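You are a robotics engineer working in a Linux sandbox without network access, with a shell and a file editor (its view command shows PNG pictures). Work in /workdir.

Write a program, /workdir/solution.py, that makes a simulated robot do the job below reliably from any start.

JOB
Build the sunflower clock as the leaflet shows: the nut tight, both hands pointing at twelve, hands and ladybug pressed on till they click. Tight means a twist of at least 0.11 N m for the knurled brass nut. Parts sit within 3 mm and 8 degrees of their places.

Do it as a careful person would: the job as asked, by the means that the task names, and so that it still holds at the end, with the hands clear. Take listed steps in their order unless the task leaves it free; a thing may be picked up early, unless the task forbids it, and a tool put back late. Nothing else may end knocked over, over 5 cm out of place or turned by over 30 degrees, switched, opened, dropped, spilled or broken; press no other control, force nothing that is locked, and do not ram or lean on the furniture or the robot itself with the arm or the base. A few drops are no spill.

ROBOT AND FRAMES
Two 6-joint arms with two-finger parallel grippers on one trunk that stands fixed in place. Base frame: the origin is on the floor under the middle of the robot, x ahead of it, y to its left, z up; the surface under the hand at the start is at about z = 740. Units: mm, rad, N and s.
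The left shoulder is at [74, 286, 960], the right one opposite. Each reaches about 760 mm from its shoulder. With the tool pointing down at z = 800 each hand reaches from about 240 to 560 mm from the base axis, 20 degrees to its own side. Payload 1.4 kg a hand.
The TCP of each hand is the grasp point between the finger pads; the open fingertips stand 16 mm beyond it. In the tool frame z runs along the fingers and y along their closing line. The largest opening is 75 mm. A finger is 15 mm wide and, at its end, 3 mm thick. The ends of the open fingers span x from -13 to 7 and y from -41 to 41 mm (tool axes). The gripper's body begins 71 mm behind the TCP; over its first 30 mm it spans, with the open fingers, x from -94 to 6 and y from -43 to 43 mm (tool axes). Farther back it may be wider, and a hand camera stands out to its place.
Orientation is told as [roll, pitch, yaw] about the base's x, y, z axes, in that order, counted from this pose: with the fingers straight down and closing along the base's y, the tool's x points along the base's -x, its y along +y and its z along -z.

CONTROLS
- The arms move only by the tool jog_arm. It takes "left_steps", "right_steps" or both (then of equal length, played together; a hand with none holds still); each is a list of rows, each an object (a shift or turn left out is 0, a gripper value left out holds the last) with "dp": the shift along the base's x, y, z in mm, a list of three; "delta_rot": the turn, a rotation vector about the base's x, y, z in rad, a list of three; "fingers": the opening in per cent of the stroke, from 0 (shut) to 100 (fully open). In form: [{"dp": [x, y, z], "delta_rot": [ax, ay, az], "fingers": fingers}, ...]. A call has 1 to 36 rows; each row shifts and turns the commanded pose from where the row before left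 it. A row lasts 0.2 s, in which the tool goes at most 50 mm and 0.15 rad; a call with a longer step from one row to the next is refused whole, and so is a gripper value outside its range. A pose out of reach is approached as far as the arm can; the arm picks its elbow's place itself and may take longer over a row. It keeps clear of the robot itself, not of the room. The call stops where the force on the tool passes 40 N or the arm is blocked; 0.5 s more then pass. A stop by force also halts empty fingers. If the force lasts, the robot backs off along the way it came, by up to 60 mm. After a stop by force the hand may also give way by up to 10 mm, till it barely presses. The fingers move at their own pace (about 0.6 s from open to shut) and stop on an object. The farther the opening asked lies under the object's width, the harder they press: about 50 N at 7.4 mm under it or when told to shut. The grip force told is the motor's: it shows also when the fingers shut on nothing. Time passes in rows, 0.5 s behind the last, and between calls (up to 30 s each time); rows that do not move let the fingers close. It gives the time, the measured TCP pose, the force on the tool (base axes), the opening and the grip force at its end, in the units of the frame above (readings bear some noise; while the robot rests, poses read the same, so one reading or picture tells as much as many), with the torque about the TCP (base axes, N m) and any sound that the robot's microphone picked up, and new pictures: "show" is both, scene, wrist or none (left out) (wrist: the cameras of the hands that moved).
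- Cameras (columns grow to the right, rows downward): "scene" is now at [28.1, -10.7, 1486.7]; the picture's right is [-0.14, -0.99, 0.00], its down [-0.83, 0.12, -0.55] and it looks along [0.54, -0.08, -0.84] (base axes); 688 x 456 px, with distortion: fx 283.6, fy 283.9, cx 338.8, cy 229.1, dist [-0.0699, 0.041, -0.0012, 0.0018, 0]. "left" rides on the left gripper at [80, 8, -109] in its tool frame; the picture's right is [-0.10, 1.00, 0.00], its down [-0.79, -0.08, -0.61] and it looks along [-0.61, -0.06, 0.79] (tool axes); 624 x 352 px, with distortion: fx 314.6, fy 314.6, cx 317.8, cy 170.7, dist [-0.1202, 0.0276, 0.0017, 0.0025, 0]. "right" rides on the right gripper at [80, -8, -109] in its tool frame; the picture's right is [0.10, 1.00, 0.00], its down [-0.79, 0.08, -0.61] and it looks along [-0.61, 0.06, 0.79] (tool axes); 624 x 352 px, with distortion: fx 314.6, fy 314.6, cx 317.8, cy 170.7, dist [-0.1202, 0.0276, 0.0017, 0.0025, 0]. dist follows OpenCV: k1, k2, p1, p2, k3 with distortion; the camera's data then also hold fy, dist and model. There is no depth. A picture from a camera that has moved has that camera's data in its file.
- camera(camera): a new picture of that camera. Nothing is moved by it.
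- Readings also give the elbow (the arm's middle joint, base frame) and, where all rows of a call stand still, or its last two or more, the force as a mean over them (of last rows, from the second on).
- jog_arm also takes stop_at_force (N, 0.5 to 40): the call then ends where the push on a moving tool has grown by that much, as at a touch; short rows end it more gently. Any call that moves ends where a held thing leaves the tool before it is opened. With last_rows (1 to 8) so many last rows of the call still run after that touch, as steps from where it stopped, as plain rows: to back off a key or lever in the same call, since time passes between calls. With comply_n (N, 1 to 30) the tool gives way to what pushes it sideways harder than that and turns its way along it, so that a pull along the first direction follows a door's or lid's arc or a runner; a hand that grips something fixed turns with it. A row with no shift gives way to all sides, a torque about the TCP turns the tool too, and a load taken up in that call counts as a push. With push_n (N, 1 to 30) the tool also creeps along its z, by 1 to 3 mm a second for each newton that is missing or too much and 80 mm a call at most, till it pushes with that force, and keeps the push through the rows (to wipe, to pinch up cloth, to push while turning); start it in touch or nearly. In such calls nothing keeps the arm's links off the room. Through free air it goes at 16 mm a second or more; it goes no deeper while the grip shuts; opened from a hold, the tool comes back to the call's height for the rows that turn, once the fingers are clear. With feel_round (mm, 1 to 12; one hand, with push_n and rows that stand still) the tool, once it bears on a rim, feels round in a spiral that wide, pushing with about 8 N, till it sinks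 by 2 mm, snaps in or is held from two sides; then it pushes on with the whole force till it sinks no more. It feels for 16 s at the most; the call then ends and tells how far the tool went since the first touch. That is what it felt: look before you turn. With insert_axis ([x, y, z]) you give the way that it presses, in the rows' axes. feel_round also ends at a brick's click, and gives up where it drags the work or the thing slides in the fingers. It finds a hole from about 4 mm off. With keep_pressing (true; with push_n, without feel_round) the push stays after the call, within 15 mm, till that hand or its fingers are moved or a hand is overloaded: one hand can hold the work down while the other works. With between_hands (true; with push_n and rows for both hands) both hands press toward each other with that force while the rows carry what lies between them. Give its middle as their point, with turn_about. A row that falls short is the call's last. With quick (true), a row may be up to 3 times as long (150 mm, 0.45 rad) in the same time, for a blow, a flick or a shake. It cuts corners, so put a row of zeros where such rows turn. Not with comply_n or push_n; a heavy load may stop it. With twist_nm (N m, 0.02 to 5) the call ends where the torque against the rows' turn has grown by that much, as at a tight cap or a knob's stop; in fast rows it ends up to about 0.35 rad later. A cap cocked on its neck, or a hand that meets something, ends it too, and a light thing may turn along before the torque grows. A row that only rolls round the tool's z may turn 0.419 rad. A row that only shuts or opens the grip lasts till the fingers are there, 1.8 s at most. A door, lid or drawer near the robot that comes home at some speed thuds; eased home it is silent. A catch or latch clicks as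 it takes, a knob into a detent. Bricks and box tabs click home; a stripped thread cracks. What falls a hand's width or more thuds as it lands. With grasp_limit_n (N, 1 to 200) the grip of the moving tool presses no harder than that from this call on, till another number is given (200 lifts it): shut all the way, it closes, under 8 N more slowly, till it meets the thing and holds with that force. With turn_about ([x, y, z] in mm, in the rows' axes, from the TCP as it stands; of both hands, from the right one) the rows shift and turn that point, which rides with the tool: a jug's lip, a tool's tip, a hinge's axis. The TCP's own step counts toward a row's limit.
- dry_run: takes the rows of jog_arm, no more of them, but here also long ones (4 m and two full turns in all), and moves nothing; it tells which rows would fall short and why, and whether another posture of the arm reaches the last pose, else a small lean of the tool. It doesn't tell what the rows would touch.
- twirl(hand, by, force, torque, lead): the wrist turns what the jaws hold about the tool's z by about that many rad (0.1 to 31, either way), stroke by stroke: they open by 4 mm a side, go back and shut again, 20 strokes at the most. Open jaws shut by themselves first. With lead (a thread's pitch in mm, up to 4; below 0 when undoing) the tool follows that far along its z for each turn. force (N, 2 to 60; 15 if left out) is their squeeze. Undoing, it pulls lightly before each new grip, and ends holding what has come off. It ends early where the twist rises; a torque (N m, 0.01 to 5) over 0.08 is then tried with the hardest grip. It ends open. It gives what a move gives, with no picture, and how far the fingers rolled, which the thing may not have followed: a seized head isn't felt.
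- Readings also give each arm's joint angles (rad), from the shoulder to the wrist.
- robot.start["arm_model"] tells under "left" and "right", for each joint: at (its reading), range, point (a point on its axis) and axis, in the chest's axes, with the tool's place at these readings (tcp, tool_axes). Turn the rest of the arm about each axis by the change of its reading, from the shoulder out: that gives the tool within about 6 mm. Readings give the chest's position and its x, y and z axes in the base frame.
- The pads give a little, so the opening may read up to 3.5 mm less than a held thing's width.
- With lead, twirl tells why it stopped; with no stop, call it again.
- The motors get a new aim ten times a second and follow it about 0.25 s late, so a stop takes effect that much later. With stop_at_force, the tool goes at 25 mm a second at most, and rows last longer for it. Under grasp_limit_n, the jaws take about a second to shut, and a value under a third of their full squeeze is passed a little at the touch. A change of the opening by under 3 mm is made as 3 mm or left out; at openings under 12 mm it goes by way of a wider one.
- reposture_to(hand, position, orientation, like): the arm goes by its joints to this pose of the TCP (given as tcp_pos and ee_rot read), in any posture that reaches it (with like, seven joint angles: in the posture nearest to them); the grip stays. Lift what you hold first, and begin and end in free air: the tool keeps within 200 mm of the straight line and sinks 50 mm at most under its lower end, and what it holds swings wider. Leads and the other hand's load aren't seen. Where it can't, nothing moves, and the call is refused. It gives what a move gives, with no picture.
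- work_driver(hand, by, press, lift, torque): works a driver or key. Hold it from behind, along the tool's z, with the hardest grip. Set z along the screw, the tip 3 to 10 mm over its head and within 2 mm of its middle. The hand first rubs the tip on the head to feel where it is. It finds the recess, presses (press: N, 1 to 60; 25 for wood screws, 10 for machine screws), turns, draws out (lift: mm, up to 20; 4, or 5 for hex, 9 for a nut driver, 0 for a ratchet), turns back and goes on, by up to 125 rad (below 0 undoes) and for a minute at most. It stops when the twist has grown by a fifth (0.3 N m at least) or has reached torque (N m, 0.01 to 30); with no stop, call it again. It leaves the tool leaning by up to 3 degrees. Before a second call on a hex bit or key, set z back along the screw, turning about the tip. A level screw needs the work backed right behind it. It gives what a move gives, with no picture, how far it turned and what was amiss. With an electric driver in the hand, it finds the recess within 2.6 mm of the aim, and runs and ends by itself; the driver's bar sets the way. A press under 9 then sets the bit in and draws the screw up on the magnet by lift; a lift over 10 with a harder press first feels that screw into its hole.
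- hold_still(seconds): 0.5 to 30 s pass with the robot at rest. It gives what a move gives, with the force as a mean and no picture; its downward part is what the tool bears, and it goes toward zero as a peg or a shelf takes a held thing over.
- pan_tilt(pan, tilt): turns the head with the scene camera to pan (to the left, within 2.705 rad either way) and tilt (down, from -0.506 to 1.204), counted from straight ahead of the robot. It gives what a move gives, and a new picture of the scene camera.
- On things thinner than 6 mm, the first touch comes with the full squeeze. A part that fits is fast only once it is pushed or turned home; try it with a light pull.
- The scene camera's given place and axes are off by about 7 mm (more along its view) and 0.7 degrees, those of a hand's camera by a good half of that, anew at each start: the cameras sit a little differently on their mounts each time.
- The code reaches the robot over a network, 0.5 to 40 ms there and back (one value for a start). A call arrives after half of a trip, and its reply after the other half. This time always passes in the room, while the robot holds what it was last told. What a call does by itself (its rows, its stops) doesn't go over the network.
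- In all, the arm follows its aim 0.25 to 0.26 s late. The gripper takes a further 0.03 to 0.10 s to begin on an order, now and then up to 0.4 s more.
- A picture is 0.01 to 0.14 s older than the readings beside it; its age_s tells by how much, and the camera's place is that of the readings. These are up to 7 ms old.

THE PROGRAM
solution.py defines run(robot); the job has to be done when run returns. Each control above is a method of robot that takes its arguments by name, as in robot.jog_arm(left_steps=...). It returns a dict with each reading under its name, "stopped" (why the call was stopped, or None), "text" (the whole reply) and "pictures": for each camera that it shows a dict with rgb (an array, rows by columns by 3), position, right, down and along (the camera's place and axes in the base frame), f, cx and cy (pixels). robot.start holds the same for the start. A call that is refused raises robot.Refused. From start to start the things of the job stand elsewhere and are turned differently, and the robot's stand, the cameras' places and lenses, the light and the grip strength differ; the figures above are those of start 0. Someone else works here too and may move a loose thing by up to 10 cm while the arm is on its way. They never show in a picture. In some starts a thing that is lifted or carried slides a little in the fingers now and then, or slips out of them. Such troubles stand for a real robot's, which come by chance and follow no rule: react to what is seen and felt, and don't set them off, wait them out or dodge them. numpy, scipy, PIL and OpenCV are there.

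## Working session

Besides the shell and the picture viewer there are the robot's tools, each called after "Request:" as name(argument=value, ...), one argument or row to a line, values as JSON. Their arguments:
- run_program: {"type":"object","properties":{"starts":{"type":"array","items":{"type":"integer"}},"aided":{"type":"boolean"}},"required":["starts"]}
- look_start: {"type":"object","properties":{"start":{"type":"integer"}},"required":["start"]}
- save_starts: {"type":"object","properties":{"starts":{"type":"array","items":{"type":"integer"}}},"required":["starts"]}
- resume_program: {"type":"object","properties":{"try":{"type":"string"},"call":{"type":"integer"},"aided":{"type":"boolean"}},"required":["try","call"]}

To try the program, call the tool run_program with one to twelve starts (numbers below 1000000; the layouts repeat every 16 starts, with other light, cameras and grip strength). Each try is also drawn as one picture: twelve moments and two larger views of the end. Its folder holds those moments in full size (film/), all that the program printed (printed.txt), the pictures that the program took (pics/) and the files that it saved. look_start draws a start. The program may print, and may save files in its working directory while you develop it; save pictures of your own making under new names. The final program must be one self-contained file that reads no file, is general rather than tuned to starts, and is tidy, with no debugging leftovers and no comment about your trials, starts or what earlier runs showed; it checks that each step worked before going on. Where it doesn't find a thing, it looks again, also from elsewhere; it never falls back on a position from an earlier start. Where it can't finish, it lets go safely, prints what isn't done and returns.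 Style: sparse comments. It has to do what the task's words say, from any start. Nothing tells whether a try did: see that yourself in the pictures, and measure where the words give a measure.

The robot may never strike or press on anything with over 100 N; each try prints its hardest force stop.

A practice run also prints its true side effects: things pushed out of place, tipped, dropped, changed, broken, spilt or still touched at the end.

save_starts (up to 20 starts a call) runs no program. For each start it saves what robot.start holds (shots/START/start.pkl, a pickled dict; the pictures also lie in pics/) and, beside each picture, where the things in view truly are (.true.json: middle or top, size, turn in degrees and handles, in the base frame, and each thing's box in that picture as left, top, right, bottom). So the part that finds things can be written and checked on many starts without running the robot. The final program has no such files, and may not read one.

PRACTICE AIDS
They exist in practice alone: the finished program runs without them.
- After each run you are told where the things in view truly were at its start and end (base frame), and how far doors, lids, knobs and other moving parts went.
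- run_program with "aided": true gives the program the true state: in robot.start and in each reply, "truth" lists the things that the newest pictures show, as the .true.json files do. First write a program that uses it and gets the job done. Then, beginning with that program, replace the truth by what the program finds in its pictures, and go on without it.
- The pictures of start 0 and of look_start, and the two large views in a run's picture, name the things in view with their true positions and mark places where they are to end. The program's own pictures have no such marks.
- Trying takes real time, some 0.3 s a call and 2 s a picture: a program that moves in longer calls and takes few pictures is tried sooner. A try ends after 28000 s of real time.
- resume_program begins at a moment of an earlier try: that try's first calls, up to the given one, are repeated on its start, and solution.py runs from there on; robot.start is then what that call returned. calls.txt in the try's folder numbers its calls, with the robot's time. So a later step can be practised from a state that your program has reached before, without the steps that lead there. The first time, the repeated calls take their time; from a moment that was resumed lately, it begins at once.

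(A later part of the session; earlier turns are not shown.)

```bash
cd /workdir && cat src/25_hand* src/30_parts* src/35_find* src/40_kin*
```

```text
# ---------------------------------------------------------------- the gripper

SIDE = {"right": 1, "left": -1}
TIP = 16.0
# Sections of a finger: z, rear x, front x, inner y, outer y.
FINGER_END = [(-30, -46.5, 7, 2.3, 15.5), (-9.5, -26.8, 7, 0.6, 7.1), (TIP, -5.2, 7, 0, 2.75)]
FINGER_ROOTS = ([(-60.9, -66, 7, 1.7, 25.1), (-52.7, -60, 7, 1.7, 25.1)],
                [(-68.6, -66, 5.6, 2.7, 24.5), (-47.7, -56, 5.6, 2.7, 24.4)])


@functools.lru_cache(maxsize=None)
def gripper(side, width):
    def span(x0, x1, y0, y1, sign):
        return rect(x0, x1, *sorted((sign * (width / 2 + y0), sign * (width / 2 + y1))))

    solids = [("black", prism(rect(-94, -0.9, -37.8, 37.8), -100, -68.9))]
    for sign, root, front in zip((SIDE[side], -SIDE[side]), FINGER_ROOTS, (-20, 5.7)):
        rings = [ring(span(*s[1:], sign), s[0]) for s in root + FINGER_END]
        solids += [("black", rings[:4]), ("black", rings[3:]),
                   ("black", prism(span(-94, front, -35, 20, sign), -72, -61.7))]
    return Shape(solids)


@functools.lru_cache(maxsize=None)
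def gripper_points(side, width):
    """Points on the gripper and its camera, dense on the fingers' ends."""
    P = gripper(side, width).points
    box = np.array(list(itertools.product((-21, 0, 8), (-21, 0, 21), (-23, 0))))
    camera = box @ rot([0, -0.657, 0]).T + [80, -8 * SIDE[side], -109]
    return np.vstack([P[P[:, 2] > -25][::2], P[P[:, 2] <= -25][::9], camera])


# ---------------------------------------------------------------- the kit
# Each part's origin is on its underside, under its hole; x points to twelve or to its tip.

DECK, PEG_TOP, PEG_RING, BUG_PIN = 16.0, 27.0, 68.0, -172.0
RAIL, DIAL_STAND = 18.0, 24.0


def mirrored(half):
    half = np.array(half, float)
    return np.vstack([half * [1, -1], half[::-1]])


def keyed(half, cut):
    return np.array([[-half, -half], [half, -half], [half, half - cut], [half - cut, half], [-half, half]])


def rod(radius, z0, z1, bevel=0.0, x=0.0, n=16):
    return prism(circle(radius, n, (x, 0)), z0, z1, bevel)


def back_shape():
    boards = [circle(86.2, 48), rect(-183.4, -80, -10.4, 10.4), rect(-155.4, -134.6, -29.3, 29.3)]
    pegs = [turned(rect(-7, 7, -3, 3) + [PEG_RING, 0], k * math.pi / 6) for k in range(12)]
    pegs += [rect(-4.1, 4.1, -4.1, 4.1) + [-145, y] for y in (19, -19)]
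    return Shape([("green", prism(b, 0, DECK, 0.4)) for b in boards]
                 + [("wood", prism(p, DECK, PEG_TOP, 0.9)) for p in pegs]
                 + [("pin", rod(2.6, DECK, 37, 0.6, 44, 10)), ("pin", rod(3, DECK, 23.5, 0.6, BUG_PIN, 12))])


def movement_shape():
    return Shape([("black", prism(keyed(28.2, 14.1), 0, 22, 1)), ("pin", rod(5.05, 22, 46.9, 0.8)),
                  ("white", rod(3.2, 46.9, 56.4, 0.4)), ("pin", rod(1.7, 56.4, 64.6, 0.6, n=10))])


def petal_shape(colour):
    half = [(-11.9, 7.9), (5, 11.8), (16.7, 15.6), (26.4, 16.5), (37.1, 13.4), (47.5, 7), (54.4, 1.6)]
    return Shape([(colour, prism(mirrored(half), 0, 13.8, 1.8))],
                 [(colour, ring(rect(-7.25, 7.25, -3.2, 3.2), 13.8), "hole")])


def leaf_shape():
    half = [(-10.1, 8), (3.9, 11.5), (17.7, 17), (28, 18.1), (39.7, 14.5), (50.9, 7.5), (58.2, 1.7)]
    return Shape([("leaf", prism(mirrored(half), 0, 14, 1.8))],
                 [("leaf", ring(rect(-4.35, 4.35, -4.35, 4.35), 14), "hole")])


def dial_shape():
    return Shape([("brown", rod(78.2, 0, 5, 0.5, n=48)), ("brown", rod(20.5, 5, 14.7, n=24))],
                 [("brown", ring(circle(5.5, 16), 14.7), "hole")])


def nut_shape(foot):
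    return Shape([("brass", rod(12.85, foot, 8.5, 0.5, n=24))], [("brass", ring(circle(5.1, 16), 8.5), "hole")], 1.2)


def hand_shape(colour, hub, hole, blade):
    return Shape([(colour, rod(hub, 0, 8.5, n=24)), (colour, prism(mirrored(blade), 0, 1.5))],
                 [(colour, ring(circle(hole, 12), 8.5), "hole")], 1.2)


def ladybug_shape():
    dome = [ring(circle(10.6 * math.cos(a)), 7.8 + 8.6 * math.sin(a)) for a in (0, 0.35, 0.7, 1.05, 1.35)]
    head = [ring(circle(4.4 * math.cos(a), 12, (9.8, 0)), 5 + 4.4 * math.sin(a)) for a in (-1.2, -0.6, 0, 0.6, 1.2)]
    return Shape([("red", [ring(circle(10.6), 0)] + dome), ("black", head)], step=1.2)


def rack_shape():
    rails = [prism(rect(x - 2.7, x + 2.7, -58.5, 58.5), 7.7, RAIL) for x in (0, 33.3)]
    return Shape([("wood", p) for p in [prism(rect(-19.5, 78.3, -60.7, 60.7), 0, 7.7)] + rails])


SHAPES = {
    "back": back_shape(), "movement": movement_shape(), "orange petal": petal_shape("orange"),
    "yellow petal": petal_shape("yellow"), "leaf": leaf_shape(), "dial": dial_shape(), "nut": nut_shape(0),
    "hour hand": hand_shape("white", 7.9, 2.95, [(7, 2.65), (29, 5.4), (43, 0.95)]),
    "minute hand": hand_shape("red", 7.6, 1.7, [(7, 2.5), (45.2, 3.65), (66.5, 0.7)]),
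    "ladybug": ladybug_shape(), "rack": rack_shape(),
}
# On the dial the nut's side mirrors the brown, and only its top shows.
NUT_TOP = nut_shape(7.7)
STAND = Shape([("wood", rod(58, 0, 5)), ("wood", rod(36, 5, DIAL_STAND))])
LEAFLET = Shape([("white", [ring(rect(0, 220, -215, 215), 0), ring(rect(110, 115, -215, 215), 280)])], step=100)
ON_RACK = {"nut": flat(0, -44, RAIL), "hour hand": flat(0, 0, RAIL), "minute hand": flat(0, 42, RAIL)}


def petal_seat(hour):
    return flat(0, 0, 0, -hour * math.pi / 6) @ flat(PEG_RING, 0, DECK)


# The leaflet's steps: each kind with its seats on the back.
SEATS = {
    "movement": [flat(0, 0, 8)],
    "orange petal": [petal_seat(h) for h in range(12) if h % 3 == 0],
    "yellow petal": [petal_seat(h) for h in range(12) if h % 3],
    "leaf": [flat(-145, 19 * s, DECK, s * math.pi / 2) for s in (1, -1)],
    "dial": [flat(0, 0, 31)],
    "nut": [flat(0, 0, 46.8)],
    "hour hand": [flat(0, 0, 56.6)],
    "minute hand": [flat(0, 0, 65.8)],
    "ladybug": [flat(BUG_PIN, 0, DECK)],
}

KINDS = {NUT_TOP: "nut", **{shape: kind for kind, shape in SHAPES.items()}}


def seat_of(shape, T):
    return min(SEATS[KINDS[shape]], key=lambda seat: norm((seat - T)[:3, 3]))


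# Heights at which a part that is off its mark comes to stand on its way down.
LEDGES = {
    "movement": [DECK], "orange petal": [PEG_TOP], "yellow petal": [PEG_TOP], "leaf": [PEG_TOP],
    "dial": [72.6, 64.4, 54.9, 37], "nut": [72.6, 64.4], "hour hand": [72.6, 64.4], "minute hand": [72.6],
    "ladybug": [23.5],
}
TIGHTEST = {"dial": 54.9, "nut": 64.4}
THREAD_START, TIGHT = 53.9, 0.11
# The push that has to be at hand for the parts that click on.
SNAPS = {"hour hand": 33, "minute hand": 33, "ladybug": 26}

ENDS, SIDES = (0, math.pi), (math.pi / 2, -math.pi / 2)
ANY = tuple(k * math.pi / 6 for k in range(12))
ALONG = tuple(a + b for a in ENDS for b in (0, 0.55, -0.55))


def holds(yaws, x, z, width):
    """For each heading to take a part by: where the fingertips go (along x, above the underside) and its width there."""
    return dict.fromkeys(yaws, (x, z, width))


PETAL_HOLDS = {**holds(ENDS, 25, 2.5, 33), **holds(SIDES, 21.25, 2.5, 66.3)}
HOLDS = {
    "movement": holds(ANY[::3], 0, 10.5, 56.4), "orange petal": PETAL_HOLDS, "yellow petal": PETAL_HOLDS,
    "leaf": {**holds(ENDS, 26, 2.5, 36), **holds(SIDES, 24.05, 2.5, 68.3)}, "dial": holds(ANY, 0, 7, 41.5),
    "nut": holds(ANY, 0, 2.5, 25.7), "hour hand": holds(ALONG, 0, 2, 15.8), "minute hand": holds(ALONG, 0, 2, 15.5),
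    "ladybug": holds(ALONG, 0, 3.5, 21),
}
# Petals and leaves droop over the board's edge, this far from their holes.
BRINKS = {"orange petal": 18.0, "yellow petal": 18.0, "leaf": 10.0}


# ---------------------------------------------------------------- finding things

def overhead(view, z, box, mm):
    """The pixels of a grid on the plane z (rows along y), and which of them show it."""
    x, y = np.meshgrid(np.arange(box[0], box[1], mm), np.arange(box[2], box[3], mm))
    X = apply(inv(view.T), np.stack([x, y, np.full(x.shape, float(z))], -1))
    uv = view.pixels(X)
    known = view.within(uv) & (np.hypot(X[..., 0], X[..., 1]) < 1.7 * X[..., 2])
    if view.hand:
        known &= sample(view.masked, uv) == 0
    return uv, known


def stencil(parts, mm, yaw):
    """Weights for each colour that a group shows from above, and for a band around it; its origin is in the middle."""
    blocks = [(c, apply(T, b)) for s, T in parts for c, b in zip(s.colours, s.blocks)]
    blocks += [("hole", apply(T, rim) + UP * 0.1) for s, T in parts for rim in s.rims]
    skirt = 0.35 * min(parts[0][0].top, 22) + mm
    n = math.ceil((max(np.linalg.norm(b[:, :2], axis=1).max() for _, b in blocks) + skirt + 8) / mm)
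    names = sorted({c for c, _ in blocks})
    fine = np.zeros((6 * n + 3,) * 2, np.uint8)
    for c, b in sorted(blocks, key=lambda block: block[1][:, 2].max()):
        points = ((turned(b[:, :2], yaw) / mm + n) * 3 + 1).round().astype(np.int32)
        cv2.fillConvexPoly(fine, cv2.convexHull(points), names.index(c) + 1)
    away = cv2.distanceTransform((fine == 0).astype(np.uint8), cv2.DIST_L2, 3) * mm / 3

    def coarse(mask):
        return cv2.resize(mask.astype(np.float32), (2 * n + 1,) * 2, interpolation=cv2.INTER_AREA)

    masks = {c: coarse(fine == k + 1) for k, c in enumerate(names) if c != "hole"}
    masks = {c: m for c, m in masks.items() if m.sum() > 0.03 * (fine > 0).sum() / 9}
    area, band_ = sum(m.sum() for m in masks.values()), coarse((away > skirt) & (away < skirt + 7))
    return {c: m / area for c, m in masks.items()}, band_ / band_.sum()


def spot(view, parts, z, box, most=1, bare=True, least=0.55):
    """Rough poses of a group that lies at the height z within box, with bare table around it or not."""
    main = parts[0][0]
    size = max(norm(T[:2, 3]) + s.radius for s, T in parts)
    mm = 4.0 if size > 70 else 2.5 if size > 30 else 1.5
    wide = np.array(box) + np.array([-1, 1, -1, 1]) * (size + 20)
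    uv, known = overhead(view, z + 1.2 * main.middle[2], wide, mm)

    @functools.lru_cache(maxsize=None)
    def layer(colour):
        return np.where(known, sample(view.colour({"white": "bright"}.get(colour, colour)), uv), np.float32(0.4))

    rest = np.minimum(layer("table") if bare else 1, 1.1 - layer(main.colours[0]))
    count = 1 if main in (SHAPES["dial"], SHAPES["nut"]) else 72 if size > 150 else 24 if size > 30 else 12
    best, which = np.zeros_like(rest), np.zeros_like(rest)
    for yaw in np.arange(count) * 2 * math.pi / count:
        inside, outside = stencil(parts, mm, yaw)
        score = sum(cv2.filter2D(layer(c), -1, m) for c, m in inside.items()) * cv2.filter2D(rest, -1, outside)
        which[score > best] = yaw
        best = np.maximum(best, score)
    found = []
    while len(found) < most and best.max() > least:
        row, col = np.unravel_index(best.argmax(), best.shape)
        T = flat(wide[0] + col * mm, wide[2] + row * mm, z, which[row, col])
        cv2.circle(best, (int(col), int(row)), int(0.4 * main.radius / mm), 0, -1)
        apart = all(norm(apply(T, main.middle) - apply(U, main.middle)) > 0.55 * main.radius for U in found)
        if apart and box[0] <= T[0, 3] <= box[1] and box[2] <= T[1, 3] <= box[3]:
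            found.append(T)
    return found


def around(T, reach):
    return T[0, 3] - reach, T[0, 3] + reach, T[1, 3] - reach, T[1, 3] + reach


@functools.lru_cache(maxsize=None)
def numerals():
    image = np.zeros((640, 640), np.uint8)
    for hour in range(1, 13):
        (w, h), _ = cv2.getTextSize(str(hour), cv2.FONT_HERSHEY_SIMPLEX, 2.3, 10)
        x, y = 320 + 252 * math.sin(hour * math.pi / 6), 320 - 252 * math.cos(hour * math.pi / 6)
        cv2.putText(image, str(hour), (round(x - w / 2), round(y + h / 2 - 3)), cv2.FONT_HERSHEY_SIMPLEX, 2.3, 255, 10)
    return cv2.GaussianBlur(image.astype(np.float32), (0, 0), 3)


def dial_heading(view, T):
    """The dial's pose with x toward its twelve, and how far that reading leads the next best."""
    a, r = np.meshgrid(np.arange(360) * math.pi / 180, np.arange(52.0, 75.0))
    P = np.stack([r * np.cos(a), r * np.sin(a), np.full(a.shape, 5.0)], -1)
    uv = view.project(apply(T, P))
    known = view.within(uv) & ((sample(view.masked, uv) == 0) if view.hand else True)
    if known.mean() < 0.3:
        return T, 0.0
    seen = sample(view.rgb[..., 2], uv)
    seen = (seen - seen[known].mean()) * known
    model = sample(numerals(), 319.5 - 4 * P[..., 1::-1])
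    model -= model.mean()
    rolled = [np.roll(model, k, 1) * known for k in range(360)]
    match = np.array([(m * seen).sum() / (norm(m) * norm(seen) + 1e-9) for m in rolled])
    k = int(match.argmax())
    match = np.roll(match, -k)
    k += 0.5 * (match[-1] - match[1]) / min(match[-1] - 2 * match[0] + match[1], -1e-9)
    return T @ flat(0, 0, 0, math.radians(k)), match[0] - match[15:-15].max()


def find_leaflet(view):
    """The leaflet as a wedge that leans back from its foot, or None."""
    box, mm = (450, 1300, -800, 800), 4.0
    uv, known = overhead(view, TABLE, box, mm)
    for level in (1.3, 1.2, 1.1, 1.4):
        paper = known & (sample(view.s, uv) < 0.24) & (sample(view.v, uv) > level)
        paper = cv2.morphologyEx(paper.astype(np.uint8), cv2.MORPH_CLOSE, np.ones((5, 5), np.uint8))
        for contour in sorted(cv2.findContours(paper, cv2.RETR_EXTERNAL, cv2.CHAIN_APPROX_NONE)[0], key=len)[:-4:-1]:
            hull = cv2.approxPolyDP(cv2.convexHull(contour), 3, True)[:, 0] * mm + box[::2]
            for a, b in zip(hull, np.roll(hull, -1, 0)):
                mid, along = (a + b) / 2, a - b
                if 395 < norm(along) < 445 and abs(along[0]) < 0.5 * along[1] and 500 < mid[0] < 900 and abs(mid[1]) < 400:
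                    return flat(*mid, TABLE, math.atan2(-along[0], along[1]))
    return None


def find_left_edge(view):
    """The y at which the grey table gives way to the wall behind it, or None."""
    box, mm = (320, 860, 340, 780), 4.0
    uv, known = overhead(view, TABLE, box, mm)
    s, v = sample(view.s, uv), sample(view.v, uv)
    known &= (v > 0.55) & (s < 0.6)
    steps = np.where(known[6:] & known[:-6], s[6:] - s[:-6], np.nan)
    rise = np.array([np.nanmedian(row) if np.isfinite(row).sum() > 20 else 0.0 for row in steps])
    rows = np.flatnonzero(rise > 0.6 * rise.max())
    return box[2] + mm * (rows[0] + 5.5) if rise.max() > 0.08 else None


# ---------------------------------------------------------------- the arms

JOINTS = [0, 1, 3, 4, 5, 6]
STIFFNESS = np.array([80.0, 80.0, 80.0, 10.0, 10.0, 10.0])


def about(axis, a):
    c, s = math.cos(a), math.sin(a)
    return np.array([[[1, 0, 0], [0, c, -s], [0, s, c]], [[c, 0, s], [0, 1, 0], [-s, 0, c]],
                     [[c, -s, 0], [s, c, 0], [0, 0, 1]]][axis])


class Chain:
    """Kinematics in closed form: a turret, three parallel pitch joints, a yaw joint and a roll joint."""

    def __init__(self, model, chest):
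        # The left arm counts its turret, yaw and roll the other way round.
        sign, middle = np.array([1, 0, 0, 0, 1, 1]) * (model["axis"][0][2] - 1) + 1, np.eye(6)[4] * math.pi / 2
        q, *stops = (np.c_[model["at"], model["range"]][JOINTS].T - middle) * sign + middle
        self.low, self.high = np.sort(stops, axis=0)
        P, roll = np.array(model["point"])[JOINTS] + chest, unit(np.array(model["axis"][-1]))
        self.base = P[0] * [1, 1, 0]
        wrist = P[5] + roll * (roll @ (P[4] - P[5]))
        plane = (np.vstack([P[1:4], wrist]) - self.base) @ about(2, q[0])
        spots = plane[:, 2] + 1j * plane[:, 0]
        self.shoulder = spots[0]
        self.links = np.diff(spots) * np.exp(-1j * np.cumsum(q[1:4]))
        self.tool = np.eye(4)
        axes = Rotation.from_matrix(np.array(model["tool_axes"]).T).as_matrix()
        self.tool = inv(self.fk(q)) @ pose(np.array(model["tcp"]) + chest, axes)
        self.flange = inv(self.tool)

    def fk(self, q):
        w = self.shoulder + self.links @ np.exp(1j * np.cumsum(q[1:4]))
        turret = about(2, q[0])
        R = turret @ about(1, q[1] + q[2] + q[3]) @ about(0, q[4] - math.pi / 2) @ about(2, q[5])
        return pose(self.base + turret @ [w.imag, 0, w.real], R) @ self.tool

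    def ik(self, T, bend=0.25):
        """The joints for T; if the elbow would bend less than this, for T drawn in on the level."""
        W = T @ self.flange
        x, y, z = W[:3, 3] - self.base
        turret = math.atan2(y, x)
        R = about(2, -turret) @ W[:3, :3]
        pitch = math.atan2(R[0, 2], R[2, 2]) % (2 * math.pi)
        upper, fore, hand = self.links
        d = z + 1j * math.hypot(x, y) - self.shoulder - hand * cmath.exp(1j * pitch)
        span = abs(upper + fore * cmath.exp(1j * bend))
        d = complex(d.real, min(d.imag, math.sqrt(max(0.0, span ** 2 - d.real ** 2))))
        cosine = (abs(d) ** 2 - abs(upper) ** 2 - abs(fore) ** 2) / (2 * abs(upper) * abs(fore))
        elbow = math.acos(min(1.0, max(-1.0, cosine))) - cmath.phase(fore / upper)
        lift = cmath.phase(d / (upper + fore * cmath.exp(1j * elbow)))
        yaw = math.pi / 2 - math.asin(min(1.0, max(-1.0, R[1, 2])))
        return np.array([turret, lift, elbow, pitch - lift - elbow, yaw, math.atan2(R[1, 0], R[1, 1])])

    def flex(self, q, force):
        """How far the motors' aim must lead for the tool to push with this force."""
        p = self.fk(q)[:3, 3]
        return np.array([(self.fk(q + d)[:3, 3] - p) @ force for d in np.eye(6) * 1e-3]) / STIFFNESS

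    def slack(self, q):
        """How far q is from the joints' stops and from the stretched arm."""
        return min((q - self.low).min(), (self.high - q).min(), (q[2] - 0.45) / 4)
```

```bash
cd /workdir && cat src/45_arm* 
```

```text
LEVER = np.array([420.0, 420.0, 300.0, 240.0, 170.0, 60.0])
WRIST = np.array([0, 0, 0, 1, 1, 1])


class Trouble(Exception):
    """A step went wrong and has to be begun anew."""


def tool_pose(reply, side):
    return pose(reply[side + "_tcp_pos"], Rotation.from_euler("xyz", reply[side + "_ee_rot"]).as_matrix() @ DOWN)


def stance(p, yaw, pitch=0.0):
    return pose(p, about(2, yaw) @ about(1, pitch) @ DOWN)


class Arm:
    """q is what the motors read, and aim is the pose that they are taken to be heading for.

    Other poses are true ones: they allow for an offset of each joint and a shift of the whole arm."""

    def __init__(self, robot, side):
        self.robot, self.side = robot, side
        self.chain = Chain(robot.start["arm_model"][side], np.array(robot.start["chest position"]))
        self.aim, self.doubt = tool_pose(robot.start, side), 0.5
        self.offset, self.shift, self.wear = np.zeros(6), np.zeros(3), np.ones(6)
        self.play, self.lag, self.pushing, self.heard = 0.003, 0.0, 0.0, ""
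        self.parked, self.calibrated, self.wall = False, False, 500.0
        self.q = self.chain.ik(tool_pose(robot.start, side))
        self.take(robot.start)
        self.mount = self.find_mount(robot.start["pictures"][side])

    def find_mount(self, pic):
        view = View(pic)
        given = inv(view.T) @ tool_pose(self.reply, self.side)
        hand = [(gripper(self.side, round(self.width, 1)), HERE)]
        found = fit(view, hand, given, [6, 4, 6, 0.005, 0.005, 0.005], reaches=(30, 25, 15, 10, 8, 5, 3, 2))
        return inv(found.T if found.good(0.4, 60) else given)

    def take(self, reply):
        q = self.chain.ik(pose(self.shift) @ tool_pose(reply, self.side))
        self.lag = float(np.clip(self.lag + (q[0] - self.q[0]) / self.play, -1, 1))
        self.reply, self.q, self.width = reply, q, reply[self.side + "_width"]
        self.heard += str(reply.get("heard", ""))

    def likely_shift(self, offset):
        """The shift that goes with these offsets, since the tool's place is read rightly at the arm's rest pose."""
        rest = self.chain.ik(stance(self.chain.base + [320, 0, 940], 0))
        return (self.chain.fk(rest) - self.chain.fk(rest + offset))[:3, 3]

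    def correct(self, offset, shift):
        self.chain.base, self.aim = self.chain.base + shift - self.shift, pose(shift - self.shift) @ self.aim
        self.offset, self.shift = offset, shift

    @property
    def joints(self):
        return self.q + self.offset - np.eye(6)[0] * self.play * self.lag

    @property
    def T(self):
        return self.chain.fk(self.joints)

    def toward(self, T):
        """True joints for T, as far as the arm follows without tilting the tool."""
        return self.chain.ik(T, 0.5 + self.offset[2])

    def friction(self, q):
        """By how much each joint trails its aim; the shoulder does so the more, the farther the arm reaches."""
        reach = norm((self.chain.fk(q)[:3, 3] - self.chain.base)[:2])
        return np.array([4.5, 0.031 * reach, 6.0, 3.5, 4.0, 3.5]) * 1e-3 * self.wear

    def bearing(self, p):
        return math.atan2(p[1] - self.chain.base[1], p[0] - self.chain.base[0])

    def points(self, opening):
        return gripper_points(self.side, float(min(75, math.ceil(opening))))

    def slack(self, T, opening=40, push=0.0):
        """How freely the arm takes the pose T; below zero it can't, or meets the wall or the plate that it stands on."""
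        q = self.chain.ik(T) - self.offset
        slack = self.chain.slack(q)
        if slack > 0 and T[0, 3] < 345:
            aim = self.chain.fk(q + self.chain.flex(q, -UP * push) if push else q)
            P = np.vstack([apply(U, self.points(opening)) for U in (T, pose(-self.shift) @ aim)])
            if ((P[:, 0] < 168) & (P[:, 2] < 854) & (np.abs(P[:, 1]) < 490)).any():
                return -1.0
        if slack > 0 and T[1, 3] > self.wall - 330:
            wrist = apply(T, [[-45, 0, -140], [-45, 0, -250]])
            if max(apply(T, self.points(opening))[:, 1].max() + 25, wrist[:, 1].max() + 75) > self.wall:
                return -1.0
        return slack

    def view(self):
        view = View(self.reply["pictures"][self.side], self.T @ self.mount)
        view.hand = [(gripper(self.side, round(self.width, 1)), inv(self.mount))]
        return view

    def jog(self, rows, show=False, **options):
        self.parked = False
        try:
            self.take(self.robot.jog_arm(**{self.side + "_steps": rows}, show="wrist" if show else "none", **options))
        except self.robot.Refused as refusal:
            raise Trouble("a move was refused: %s" % refusal) from None
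        why = self.reply["stopped"] or next((key for key in self.reply if "out of reach" in key), None)
        if why:
            self.aim, self.doubt, self.pushing = self.chain.fk(self.q), 1.0, 0.0
        return why

    def grip(self, opening, show=False):
        self.jog([{"fingers": min(100.0, opening / 0.75)}] + [{}] * show, show)

    def follow(self, path, opening=None, show=False, free=True, push=0.0, **options):
        """Runs through true joint angles, a row each, leading every joint by its friction and the push down.

        Gives why it was stopped; in free air a stop is trouble."""
        q0, steps = self.q, np.diff(np.vstack([self.joints, path]), axis=0)
        rows, way, lag, pushes = [], np.zeros(6), self.lag, np.broadcast_to(push, len(path))
        total, aim = np.abs(steps.sum(0)) * LEVER, self.aim
        for k, goal in enumerate(path):
            ahead = steps[k:k + 3].sum(0)
            way = np.where((np.abs(ahead) * LEVER > 0.3) | ((way == 0) & (total > 0.15)), np.sign(ahead), way)
            lag = way[0] or lag
            wanted = goal - self.offset + np.eye(6)[0] * self.play * lag
            lead = way * self.friction(goal) + (self.chain.flex(goal, -UP * pushes[k]) if pushes[k] else 0)
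            T = self.chain.fk(np.clip(wanted + lead, self.chain.low, self.chain.high))
            n = math.ceil(max(norm(T[:3, 3] - aim[:3, 3]) / (49 if free else 10), norm(rotvec(T[:3, :3] @ aim[:3, :3].T)) / 0.148, 1))
            for left in range(n, 0, -1):
                dp = ((T[:3, 3] - aim[:3, 3]) / left).round(1)
                turn = (rotvec(T[:3, :3] @ aim[:3, :3].T) / left).round(4)
                aim = pose(aim[:3, 3] + dp, rot(turn) @ aim[:3, :3])
                rows.append({"dp": dp.tolist(), "delta_rot": turn.tolist()})
        if opening is not None:
            rows[0]["fingers"] = min(100.0, opening / 0.75)
        rows += [{}] * show
        for k in range(0, len(rows), 36):
            why = self.jog(rows[k:k + 36], show and k + 36 >= len(rows), **options)
            if why and free:
                raise Trouble("the %s arm was stopped: %s" % (self.side, why))
            if why:
                return why
        self.aim, self.pushing = aim, pushes[-1]
        if free:
            lead, friction = self.chain.ik(aim) - self.q, self.friction(self.q)
            moved = (self.q - q0) * way > 0.003
            error = lead - np.where(moved, way * friction, np.clip(lead, -friction, friction))
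            self.aim = self.chain.fk(self.q + lead - error * self.doubt)
            if self.doubt < 1:
                self.wear = np.clip(self.wear + 0.1 * np.clip(error * way / friction, -0.7, 0.7), 0.5, 1.8)
            self.doubt = 1.0 if self.doubt == 1 and not moved[:4].all() else 0.5
        return None

    def straight(self, A, B, step=25.0):
        shift, turn = B[:3, 3] - A[:3, 3], rotvec(B[:3, :3] @ A[:3, :3].T)
        n = math.ceil(max(norm(shift) / step, norm(turn) / 0.1, 250 * abs(self.toward(B) - self.toward(A))[2] / step))
        return [self.toward(pose(A[:3, 3] + shift * s, rot(turn * s) @ A[:3, :3])) for s in np.arange(1, n + 1) / max(n, 1)]

    def arc(self, A, B):
        """From A to B by way of the joints, without sinking under the straight line or swinging out to the wall."""
        a, b = self.toward(A), self.toward(B)
        n = math.ceil(max(np.abs(b - a).max() / 0.135, abs(b[0] - a[0] - b[5] + a[5]) / 0.135,
                          (np.abs(b - a) * LEVER)[[0, 2]].max() / 42, norm(B[:3, 3] - A[:3, 3]) / 42, 1))
        path = []
        for s in np.arange(1, n + 1) / n:
            q = a + (b - a) * s
            P = self.chain.fk(q)
            P[2, 3] = A[2, 3] + (B[2, 3] - A[2, 3]) * s
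            P[1, 3] = min(P[1, 3], max(A[1, 3], B[1, 3], self.wall - 200))
            level = self.toward(P)
            path.append(level if self.chain.slack(level - self.offset) > 0 else q)
        return path

    def glide(self, path, **options):
        """Follows a path and eases into its end."""
        path = [self.joints] + path
        return self.follow(path[1:-1] + [0.3 * path[max(-2, -len(path))] + 0.7 * path[-1], path[-1]], **options)

    def line(self, T, step=25.0, **options):
        return self.glide(self.straight(self.T, T, step), **options)

    def trimmed(self, H, goal):
        """Joints that bring what is held at H to the goal's place and heading, with the turret and elbow at rest."""
        def miss(q):
            E = inv(goal) @ self.chain.fk(q) @ H
            return np.r_[E[:3, 3], heading(E)]

        q, moves = self.joints, np.eye(6)[[1, 3, 4, 5]]
        for _ in range(3):
            J = np.array([miss(q + 1e-4 * d) - miss(q) for d in moves]).T / 1e-4
            q = q - np.linalg.solve(J, miss(q)) @ moves
        return q

    def aim_at(self, H, goal, within):
        """Sets the wrist so that the shoulder alone will lower what is held at H to the goal; gives that last turn."""
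        for _ in range(5):
            error = self.trimmed(H, goal) - self.joints
            reach = np.abs(error * WRIST * LEVER)
            if reach.max() < within:
                break
            self.follow([self.joints + error * (reach > within / 2)])
        return max(0.0, (self.trimmed(H, goal) - self.joints)[1])

    def bear(self, T, force, rows=4, **options):
        """Stays at the pose T, in touch, and changes the push down."""
        pushes = np.r_[np.linspace(self.pushing, force, rows + 1)[1:], force]
        return self.follow([self.chain.ik(T)] * len(pushes), free=False, push=pushes, **options)
```

```bash
cd /workdir && cat src/50_bench* 
```

```text
# ---------------------------------------------------------------- what lies where

BENCH = (190, 800, -740, 700)
TURNS = {"movement": ANY[::3], "orange petal": ENDS, "yellow petal": ENDS, "leaf": ENDS, "rack": ENDS}


class Thing:
    def __init__(self, kind, T, racked=False):
        self.kind, self.T, self.racked = kind, T, racked

    @property
    def shape(self):
        return SHAPES[self.kind]

    @property
    def middle(self):
        return apply(self.T, self.shape.middle)

    @property
    def perched(self):
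        """Whether it lies on or against something; the dial's stand counts as table."""
        return self.T[2, 3] > TABLE + 5 + DIAL_STAND * (self.kind == "dial") or lean(self.T) > 0.1

    def floors(self):
        return (TABLE + DIAL_STAND, TABLE) if self.kind == "dial" else (TABLE,)


def stand_off(T, distance=75.0):
    return T @ pose((-0.15 * distance, 0, -distance))


class Bench:
    """The table as far as it is known, and the moves that serve to know it."""

    def __init__(self, robot):
        self.robot = robot
        self.arms = [Arm(robot, "right"), Arm(robot, "left")]
        self.clock = self.rack = self.held = self.H = self.lost = None
        self.working, self.threaded = self.arms[0], False
        self.built = [(SHAPES["back"], HERE)]
        self.open = {kind: list(seats) for kind, seats in SEATS.items()}
        self.loose, self.doubted, self.fixtures, self.ground = [], [], {}, None
        self.skew, self.failures = np.zeros(3), collections.Counter()

    def obstacles(self, without=None):
        things = [(s, self.clock @ T) for s, T in self.built] if self.clock is not None else []
        things += [(SHAPES["rack"], self.rack)] if self.rack is not None else []
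        return things + list(self.fixtures.items()) + [(t.shape, t.T) for t in self.loose if t is not without]

    def travel(self, arm, T, opening=None, show=False):
        """To the pose T, as low as clears everything."""
        for other in self.arms:
            if other is not arm:
                self.park(other)
        self.working = arm
        self.cross(arm, T, opening, show)

    def cross(self, arm, T, opening=None, show=False):
        points = arm.points(max(arm.width, opening or 0))
        if self.held and arm is self.working:
            points = np.vstack([points, apply(self.H, self.held.shape.points[::3])])
        A, things = arm.T, self.obstacles(self.held)

        def clear(q):
            U = arm.chain.fk(q)
            P = apply(U, points)
            return P[:, 2].min() > TABLE + 18 and arm.slack(U, arm.width) > -1 and gap(P, things) > 11

        for z in np.r_[np.arange(min(A[2, 3], T[2, 3]), 900, 10), 900]:
            a, b = raised(A, max(0, z - A[2, 3])), raised(T, max(0, z - T[2, 3]))
            over = [arm.toward(a)] + arm.arc(a, b)
            if all(clear(p + (q - p) * s) for p, q in zip(over, over[1:]) for s in (0, 0.33, 0.67)):
                break
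        rise = arm.straight(A, a, 30)
        if rise and opening is not None:
            arm.follow(rise)
            rise = []
        arm.glide(rise + over[1:] + arm.straight(b, T, 30), opening=opening, show=show)

    def park(self, arm):
        if not arm.parked:
            turn = -1.25 if arm.side == "right" else math.asin(min(0.85, (arm.wall - 150 - arm.chain.base[1]) / 240))
            self.cross(arm, stance(arm.chain.base + [240 * math.cos(turn), 240 * math.sin(turn), 960], min(turn, 0.3)))
            arm.parked = True

    def on_rack(self):
        return [(SHAPES["rack"], HERE)] + [(t.shape, ON_RACK[t.kind]) for t in self.loose if t.racked]

    def set_rack(self, T):
        self.rack = T
        for thing in self.loose:
            if thing.racked:
                thing.T = T @ ON_RACK[thing.kind]

    def is_built(self, kind, T):
        middle = apply(inv(self.clock) @ T, SHAPES[kind].middle)
        return any(s is SHAPES[kind] and norm((apply(U, s.middle) - middle)[:2]) < 25 for s, U in self.built)

    def missing(self, kind):
        at_hand = [t.kind for t in self.loose + [self.held] if t] + ["nut"] * self.threaded
        return max(0, len(self.open[kind]) - at_hand.count(kind))

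    def is_new(self, thing):
        others = [t for t in self.loose if t.kind == thing.kind or not (t.perched or thing.perched)]
        return not self.is_built(thing.kind, thing.T) and all(norm(t.middle - thing.middle) > 20 for t in others)

    def survey(self):
        """Finds the clock and the loose parts from above, with the arms out of the way."""
        for arm in self.arms:
            self.park(arm)
        if self.ground is None:
            self.loose = [Thing(kind, HERE, True) for kind in ON_RACK]
            edge = find_left_edge(View(self.robot.pan_tilt(pan=0.45, tilt=1.05)["pictures"]["scene"]))
            log("edge", edge)  #D
            if edge is not None:
                left = self.arms[1]
                left.wall, left.parked = edge + 55, False
                self.park(left)
        self.loose = [t for t in self.loose if t.kind in ON_RACK or t.perched]
        clock = rack = None
        for pan, tilt, least in ((0, 1.05, 0.65), (-0.45, 1.05, 0.58), (0.45, 1.05, 0.58), (0, 0.85, 0.45)):
            view = View(self.robot.pan_tilt(pan=pan, tilt=tilt)["pictures"]["scene"])
            view.T[:3, 3] += self.skew
            for T in spot(view, self.built, TABLE, BENCH, least=0.45):
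                if self.clock is not None and norm((self.clock - T)[:2, 3]) < 15:
                    view.T[:2, 3] += (self.clock - T)[:2, 3]
                    T = self.clock if abs(heading(inv(T) @ self.clock)) < 0.1 else levelled(T, TABLE)
                self.clock = clock = T if clock is None else clock
            if clock is None:
                continue
            for T in spot(view, self.on_rack(), TABLE, BENCH, least=least) if rack is None else ():
                rack = T
                self.set_rack(T)
            if LEAFLET not in self.fixtures and (foot := find_leaflet(view)) is not None:
                self.fixtures[LEAFLET] = foot
            for kind in filter(self.missing, SEATS):
                z = TABLE + DIAL_STAND * (kind == "dial")
                for T in spot(view, [(SHAPES[kind], HERE)], z, BENCH, len(self.open[kind]) + 2, least=0.6):
                    thing = Thing(kind, T)
                    doubts = sum(t.kind == kind and norm(t.middle - thing.middle) < 20 for t in self.doubted)
                    free = gap(apply(raised(T, 6), thing.shape.points), self.obstacles()[:1]) > 0
                    if self.missing(kind) and self.is_new(thing) and free and doubts < 2:
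                        self.loose.append(thing)
            if self.rack is not None and LEAFLET in self.fixtures and not any(map(self.missing, SEATS)):
                break
        if clock is None or self.rack is None:
            raise Trouble("the %s is not to be seen" % ("clock's back" if clock is None else "rack"))
        if self.ground is None:
            self.ground = np.vstack([apply(T, s.corners)[:, :2] for s, T in self.obstacles() if s is not LEAFLET])
            self.arms[1].wall = max(self.arms[1].wall, self.ground[:, 1].max() + 125)
            self.fixtures.update({STAND: levelled(t.T, TABLE) for t in self.loose if t.kind == "dial"})
        log("survey", [(k, self.missing(k)) for k in SEATS if self.missing(k)], [(t.kind[:3], t.T[:2, 3].round()) for t in self.loose])  #D

    def eyeing(self, arm, target, yaw, pitch, distance):
        """The tool's pose that has target in the clear part of its picture."""
        T = stance((0, 0, 0), arm.bearing(target) + yaw, pitch)
        T[:3, 3] = target - T[:3, :3] @ (np.array([-0.49, 0, 0.87]) * distance + arm.mount[:3, 3])
        return T

    def vantage(self, arm, site, yaws):
        """A pose that looks at the site as steeply as the arm can, from the first of these sides that serves; or None."""
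        poses = (self.eyeing(arm, site, yaw, pitch, distance)
                 for pitch, distance in ((0.25, 240), (0, 260), (-0.3, 280), (-0.6, 340), (-0.85, 420)) for yaw in yaws)
        return next((T for T in poses if arm.slack(T, 75) > 0.02 and T[2, 3] > 835), None)

    def explain(self, arm, seen, start, doubt, split):
        """The arm's errors and the clock's poses that best explain the views, if it was moved before the view split."""
        sigma = np.r_[0.012, 0.005, 0.018, 0.05, 0.05, 0.05, 2, 2, 2, doubt, 60, 60, 0.3]

        def unpack(x):
            before = levelled(start, TABLE) @ flat(x[9], x[10], 0, x[11])
            return x[:6], arm.likely_shift(x[:6]) + x[6:9], before, before @ flat(x[12], x[13], 0, x[14])

        def misfit(x):
            offset, shift, *clocks = unpack(x)
            each = [untwist(inv(clocks[n >= split]) @ pose(shift - arm.shift) @ arm.chain.fk(q + offset) @ T)
                    for n, (q, T) in enumerate(seen)]
            return np.r_[(np.array(each) / [1.5, 1.5, 0.8, 0.004, 0.004, 0.004]).ravel(), x / sigma]

        best = least_squares(misfit, np.zeros(15), x_scale=sigma)
        return 2 * best.cost + 25 * (split < len(seen)), unpack(best.x)

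    def calibrate(self, arm):
        """Learns how far the arm is off its readings, from several views of the clock."""
        first = not any(a.calibrated for a in self.arms)
        start, seen, doubt = self.clock, [], (10, 10, 0.1) if first else (2, 2, 0.01)
        grid = list(itertools.product((0, 0.45, -0.45, 0.7, -0.7, 0.9, -0.9), (0.1, -0.2, -0.4, -0.55, -0.7), range(255, 450, 45)))
        for wish in ((0.9 * SIDE[arm.side], -0.2, 255), (0, -0.55, 255), (0, 0.1, 255), (-0.9 * SIDE[arm.side], -0.2, 255)):
            grid.sort(key=lambda view: norm(np.subtract(view, wish) / [1, 0.8, 250]))
            poses = ((view, self.eyeing(arm, levelled(self.clock, TABLE)[:3, 3], *view)) for view in grid)
            chosen, T = next(((view, T) for view, T in poses if arm.slack(T, 75) > 0.02 and T[2, 3] > 835), (None, None))
            if T is None:
                break
            grid = [view for view in grid if view[:2] != chosen[:2]]
            self.travel(arm, T, show=True)
            view = arm.view()
            found = self.clock_in(view, [20, 20, 20, 0.1, 0.1, 0.1], (30, 20, 14, 10, 8, 5, 3, 2, 2))
            if found is not None:
                seen.append((arm.joints - arm.offset, arm.mount @ inv(view.T) @ found))
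                options = [self.explain(arm, seen, start, doubt, split) for split in range(len(seen) + 1)]
                cost, (offset, shift, before, self.clock) = min(options, key=lambda option: option[0])
                arm.correct(offset, shift)
                log(" cal", np.array([c for c, _ in options]), offset * 1e3, shift, (before - start)[:2, 3], (self.clock - before)[:2, 3])  #D
        if len(seen) < 2 or cost > 150:
            arm.correct(np.zeros(6), np.zeros(3))
            raise Trouble("the %s hand's camera doesn't find the clock" % arm.side)
        arm.calibrated = True
        if first:
            self.skew = (before - start)[:3, 3] * [1, 1, 0]
            for T in [t.T for t in self.loose] + list(self.fixtures.values()) + [self.rack]:
                T[:3, 3] += self.skew

    def clock_in(self, view, sigma, reaches, others=()):
        found = refine(view, self.built, self.clock, sigma, others, reaches)
        moved = inv(self.clock) @ found.T
        if not found.good(0.5, 40) or norm(moved[:2, 3]) > 20 or abs(heading(moved)) > 0.25:
            for T in spot(view, self.built, TABLE, around(self.clock, 130), least=0.4):
                for U in (flat(*T[:3, 3], heading(self.clock)), T):
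                    again = refine(view, self.built, U, np.maximum(sigma, [8, 8, 3, 0, 0, 0.1]), others, (20, 14, 8, 5, 3, 2, 2))
                    found = again if again.share > found.share + 0.02 else found
        log("   clock %.2f %d" % (found.share, found.count), untwist(inv(self.clock) @ found.T) * DEG)  #D
        if self.held and self.held.kind == "dial" and not found.good(0.3, 30) and found.total < 70:
            return self.clock
        return found.T if found.good(0.3, 30) else None

    def pin_down(self, view, thing, T, turns=(0,), reaches=(10, 7, 5, 3, 2, 2), sigma=None, pivot=HERE, shape=None):
        """The best fit of a thing near the pose T; sigma is the doubt about a pivot on the thing."""
        mid, others = pose(thing.shape.middle), [(s, U) for s, U in self.obstacles(thing) if norm((U - T)[:2, 3]) < 220]
        if sigma is None:
            firm = thing.kind in SNAPS or thing.kind == "nut"
            askew = lean(T) > 0.06 or thing.kind == "dial" and T[2, 3] < TABLE + 18
            sigma = [4, 4, 3, 0.1, 0.1, 0.15] if askew else [6, 6, 0.3 if firm else 2, 0.01, 0.01, 0.2]
        parts = [(shape or thing.shape, inv(pivot))]
        fits = [refine(view, parts, T @ mid @ flat(0, 0, 0, a) @ inv(mid) @ pivot, sigma, others, reaches) for a in turns]
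        found = max(fits, key=lambda f: f.share + 0.03 * (f is fits[0]))
        found.T = found.T @ inv(pivot)
        if thing.kind == "dial":
            found.T, lead = dial_heading(view, found.T)
            found.share *= lead > 0.04
            log("   dial lead %.2f" % lead)  #D
        log("   %s %s %d" % (thing.kind, " ".join("%.2f" % f.share for f in fits), found.count), untwist(inv(T) @ found.T) * DEG)  #D
        return found

    def rescan_rack(self, view):
        mid = pose(SHAPES["rack"].middle)
        for T in spot(view, self.on_rack(), TABLE, around(self.rack, 130), least=0.4):
            fits = [refine(view, self.on_rack(), T @ mid @ flat(0, 0, 0, a) @ inv(mid), [6, 6, 2, 0.01, 0.01, 0.2],
                           reaches=(14, 10, 7, 5, 3, 2, 2)) for a in ENDS]
            found = max(fits, key=lambda f: f.share)
            log("   rack %.2f %.2f z %.1f" % (fits[0].share, fits[1].share, found.T[2, 3]), untwist(inv(self.rack) @ found.T) * DEG)  #D
            if found.good(0.4, 60):
                self.set_rack(found.T)

    def rescan(self, view, target):
        """Brings the target and the things near it up to date."""
        if target.racked:
            self.rescan_rack(view)
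        box, guesses = around(pose(target.middle), 115), [target.T]
        for kind in SEATS:
            mine = [t for t in self.loose if t.kind == kind and not t.perched and norm(t.middle - target.middle) < 200]
            for z in mine[0].floors() if mine and (kind != "dial" or target in mine) else ():
                poses = spot(view, [(SHAPES[kind], HERE)], z, box, len(mine) + 1, least=0.35 if kind == "dial" else 0.55)
                poses = [T for T in poses if not self.is_built(kind, T)]
                cost = np.array([[norm(apply(T, t.shape.middle) - t.middle) for T in poses] for t in mine])
                for i, j in zip(*linear_sum_assignment(np.sqrt(cost))):
                    if mine[i] is target and cost[i, j] < 150:
                        guesses.append(poses[j])
                    elif cost[i, j] < 25:
                        found = self.pin_down(view, mine[i], poses[j], TURNS.get(kind, (0,)))
                        mine[i].T = found.T if found.good(0.45, 12) else mine[i].T
        turns, seen = TURNS.get(target.kind, (0,)), Fit(None)
        for T in guesses + [None]:
            if seen.share < 0.8 and (T is not None or seen.count):
                found = self.pin_down(view, target, seen.T if T is None else T, turns)
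                seen = found if found.good(seen.share + 0.02, 12) else seen
        if not seen.good(0.45, 12):
            self.lose(target, "the %s isn't where it was")
        target.T = seen.T

    def lose(self, thing, why):
        self.loose = [t for t in self.loose if t is not thing]
        self.doubted.append(thing)
        self.lost = thing.middle
        raise Trouble(why % thing.kind)
```

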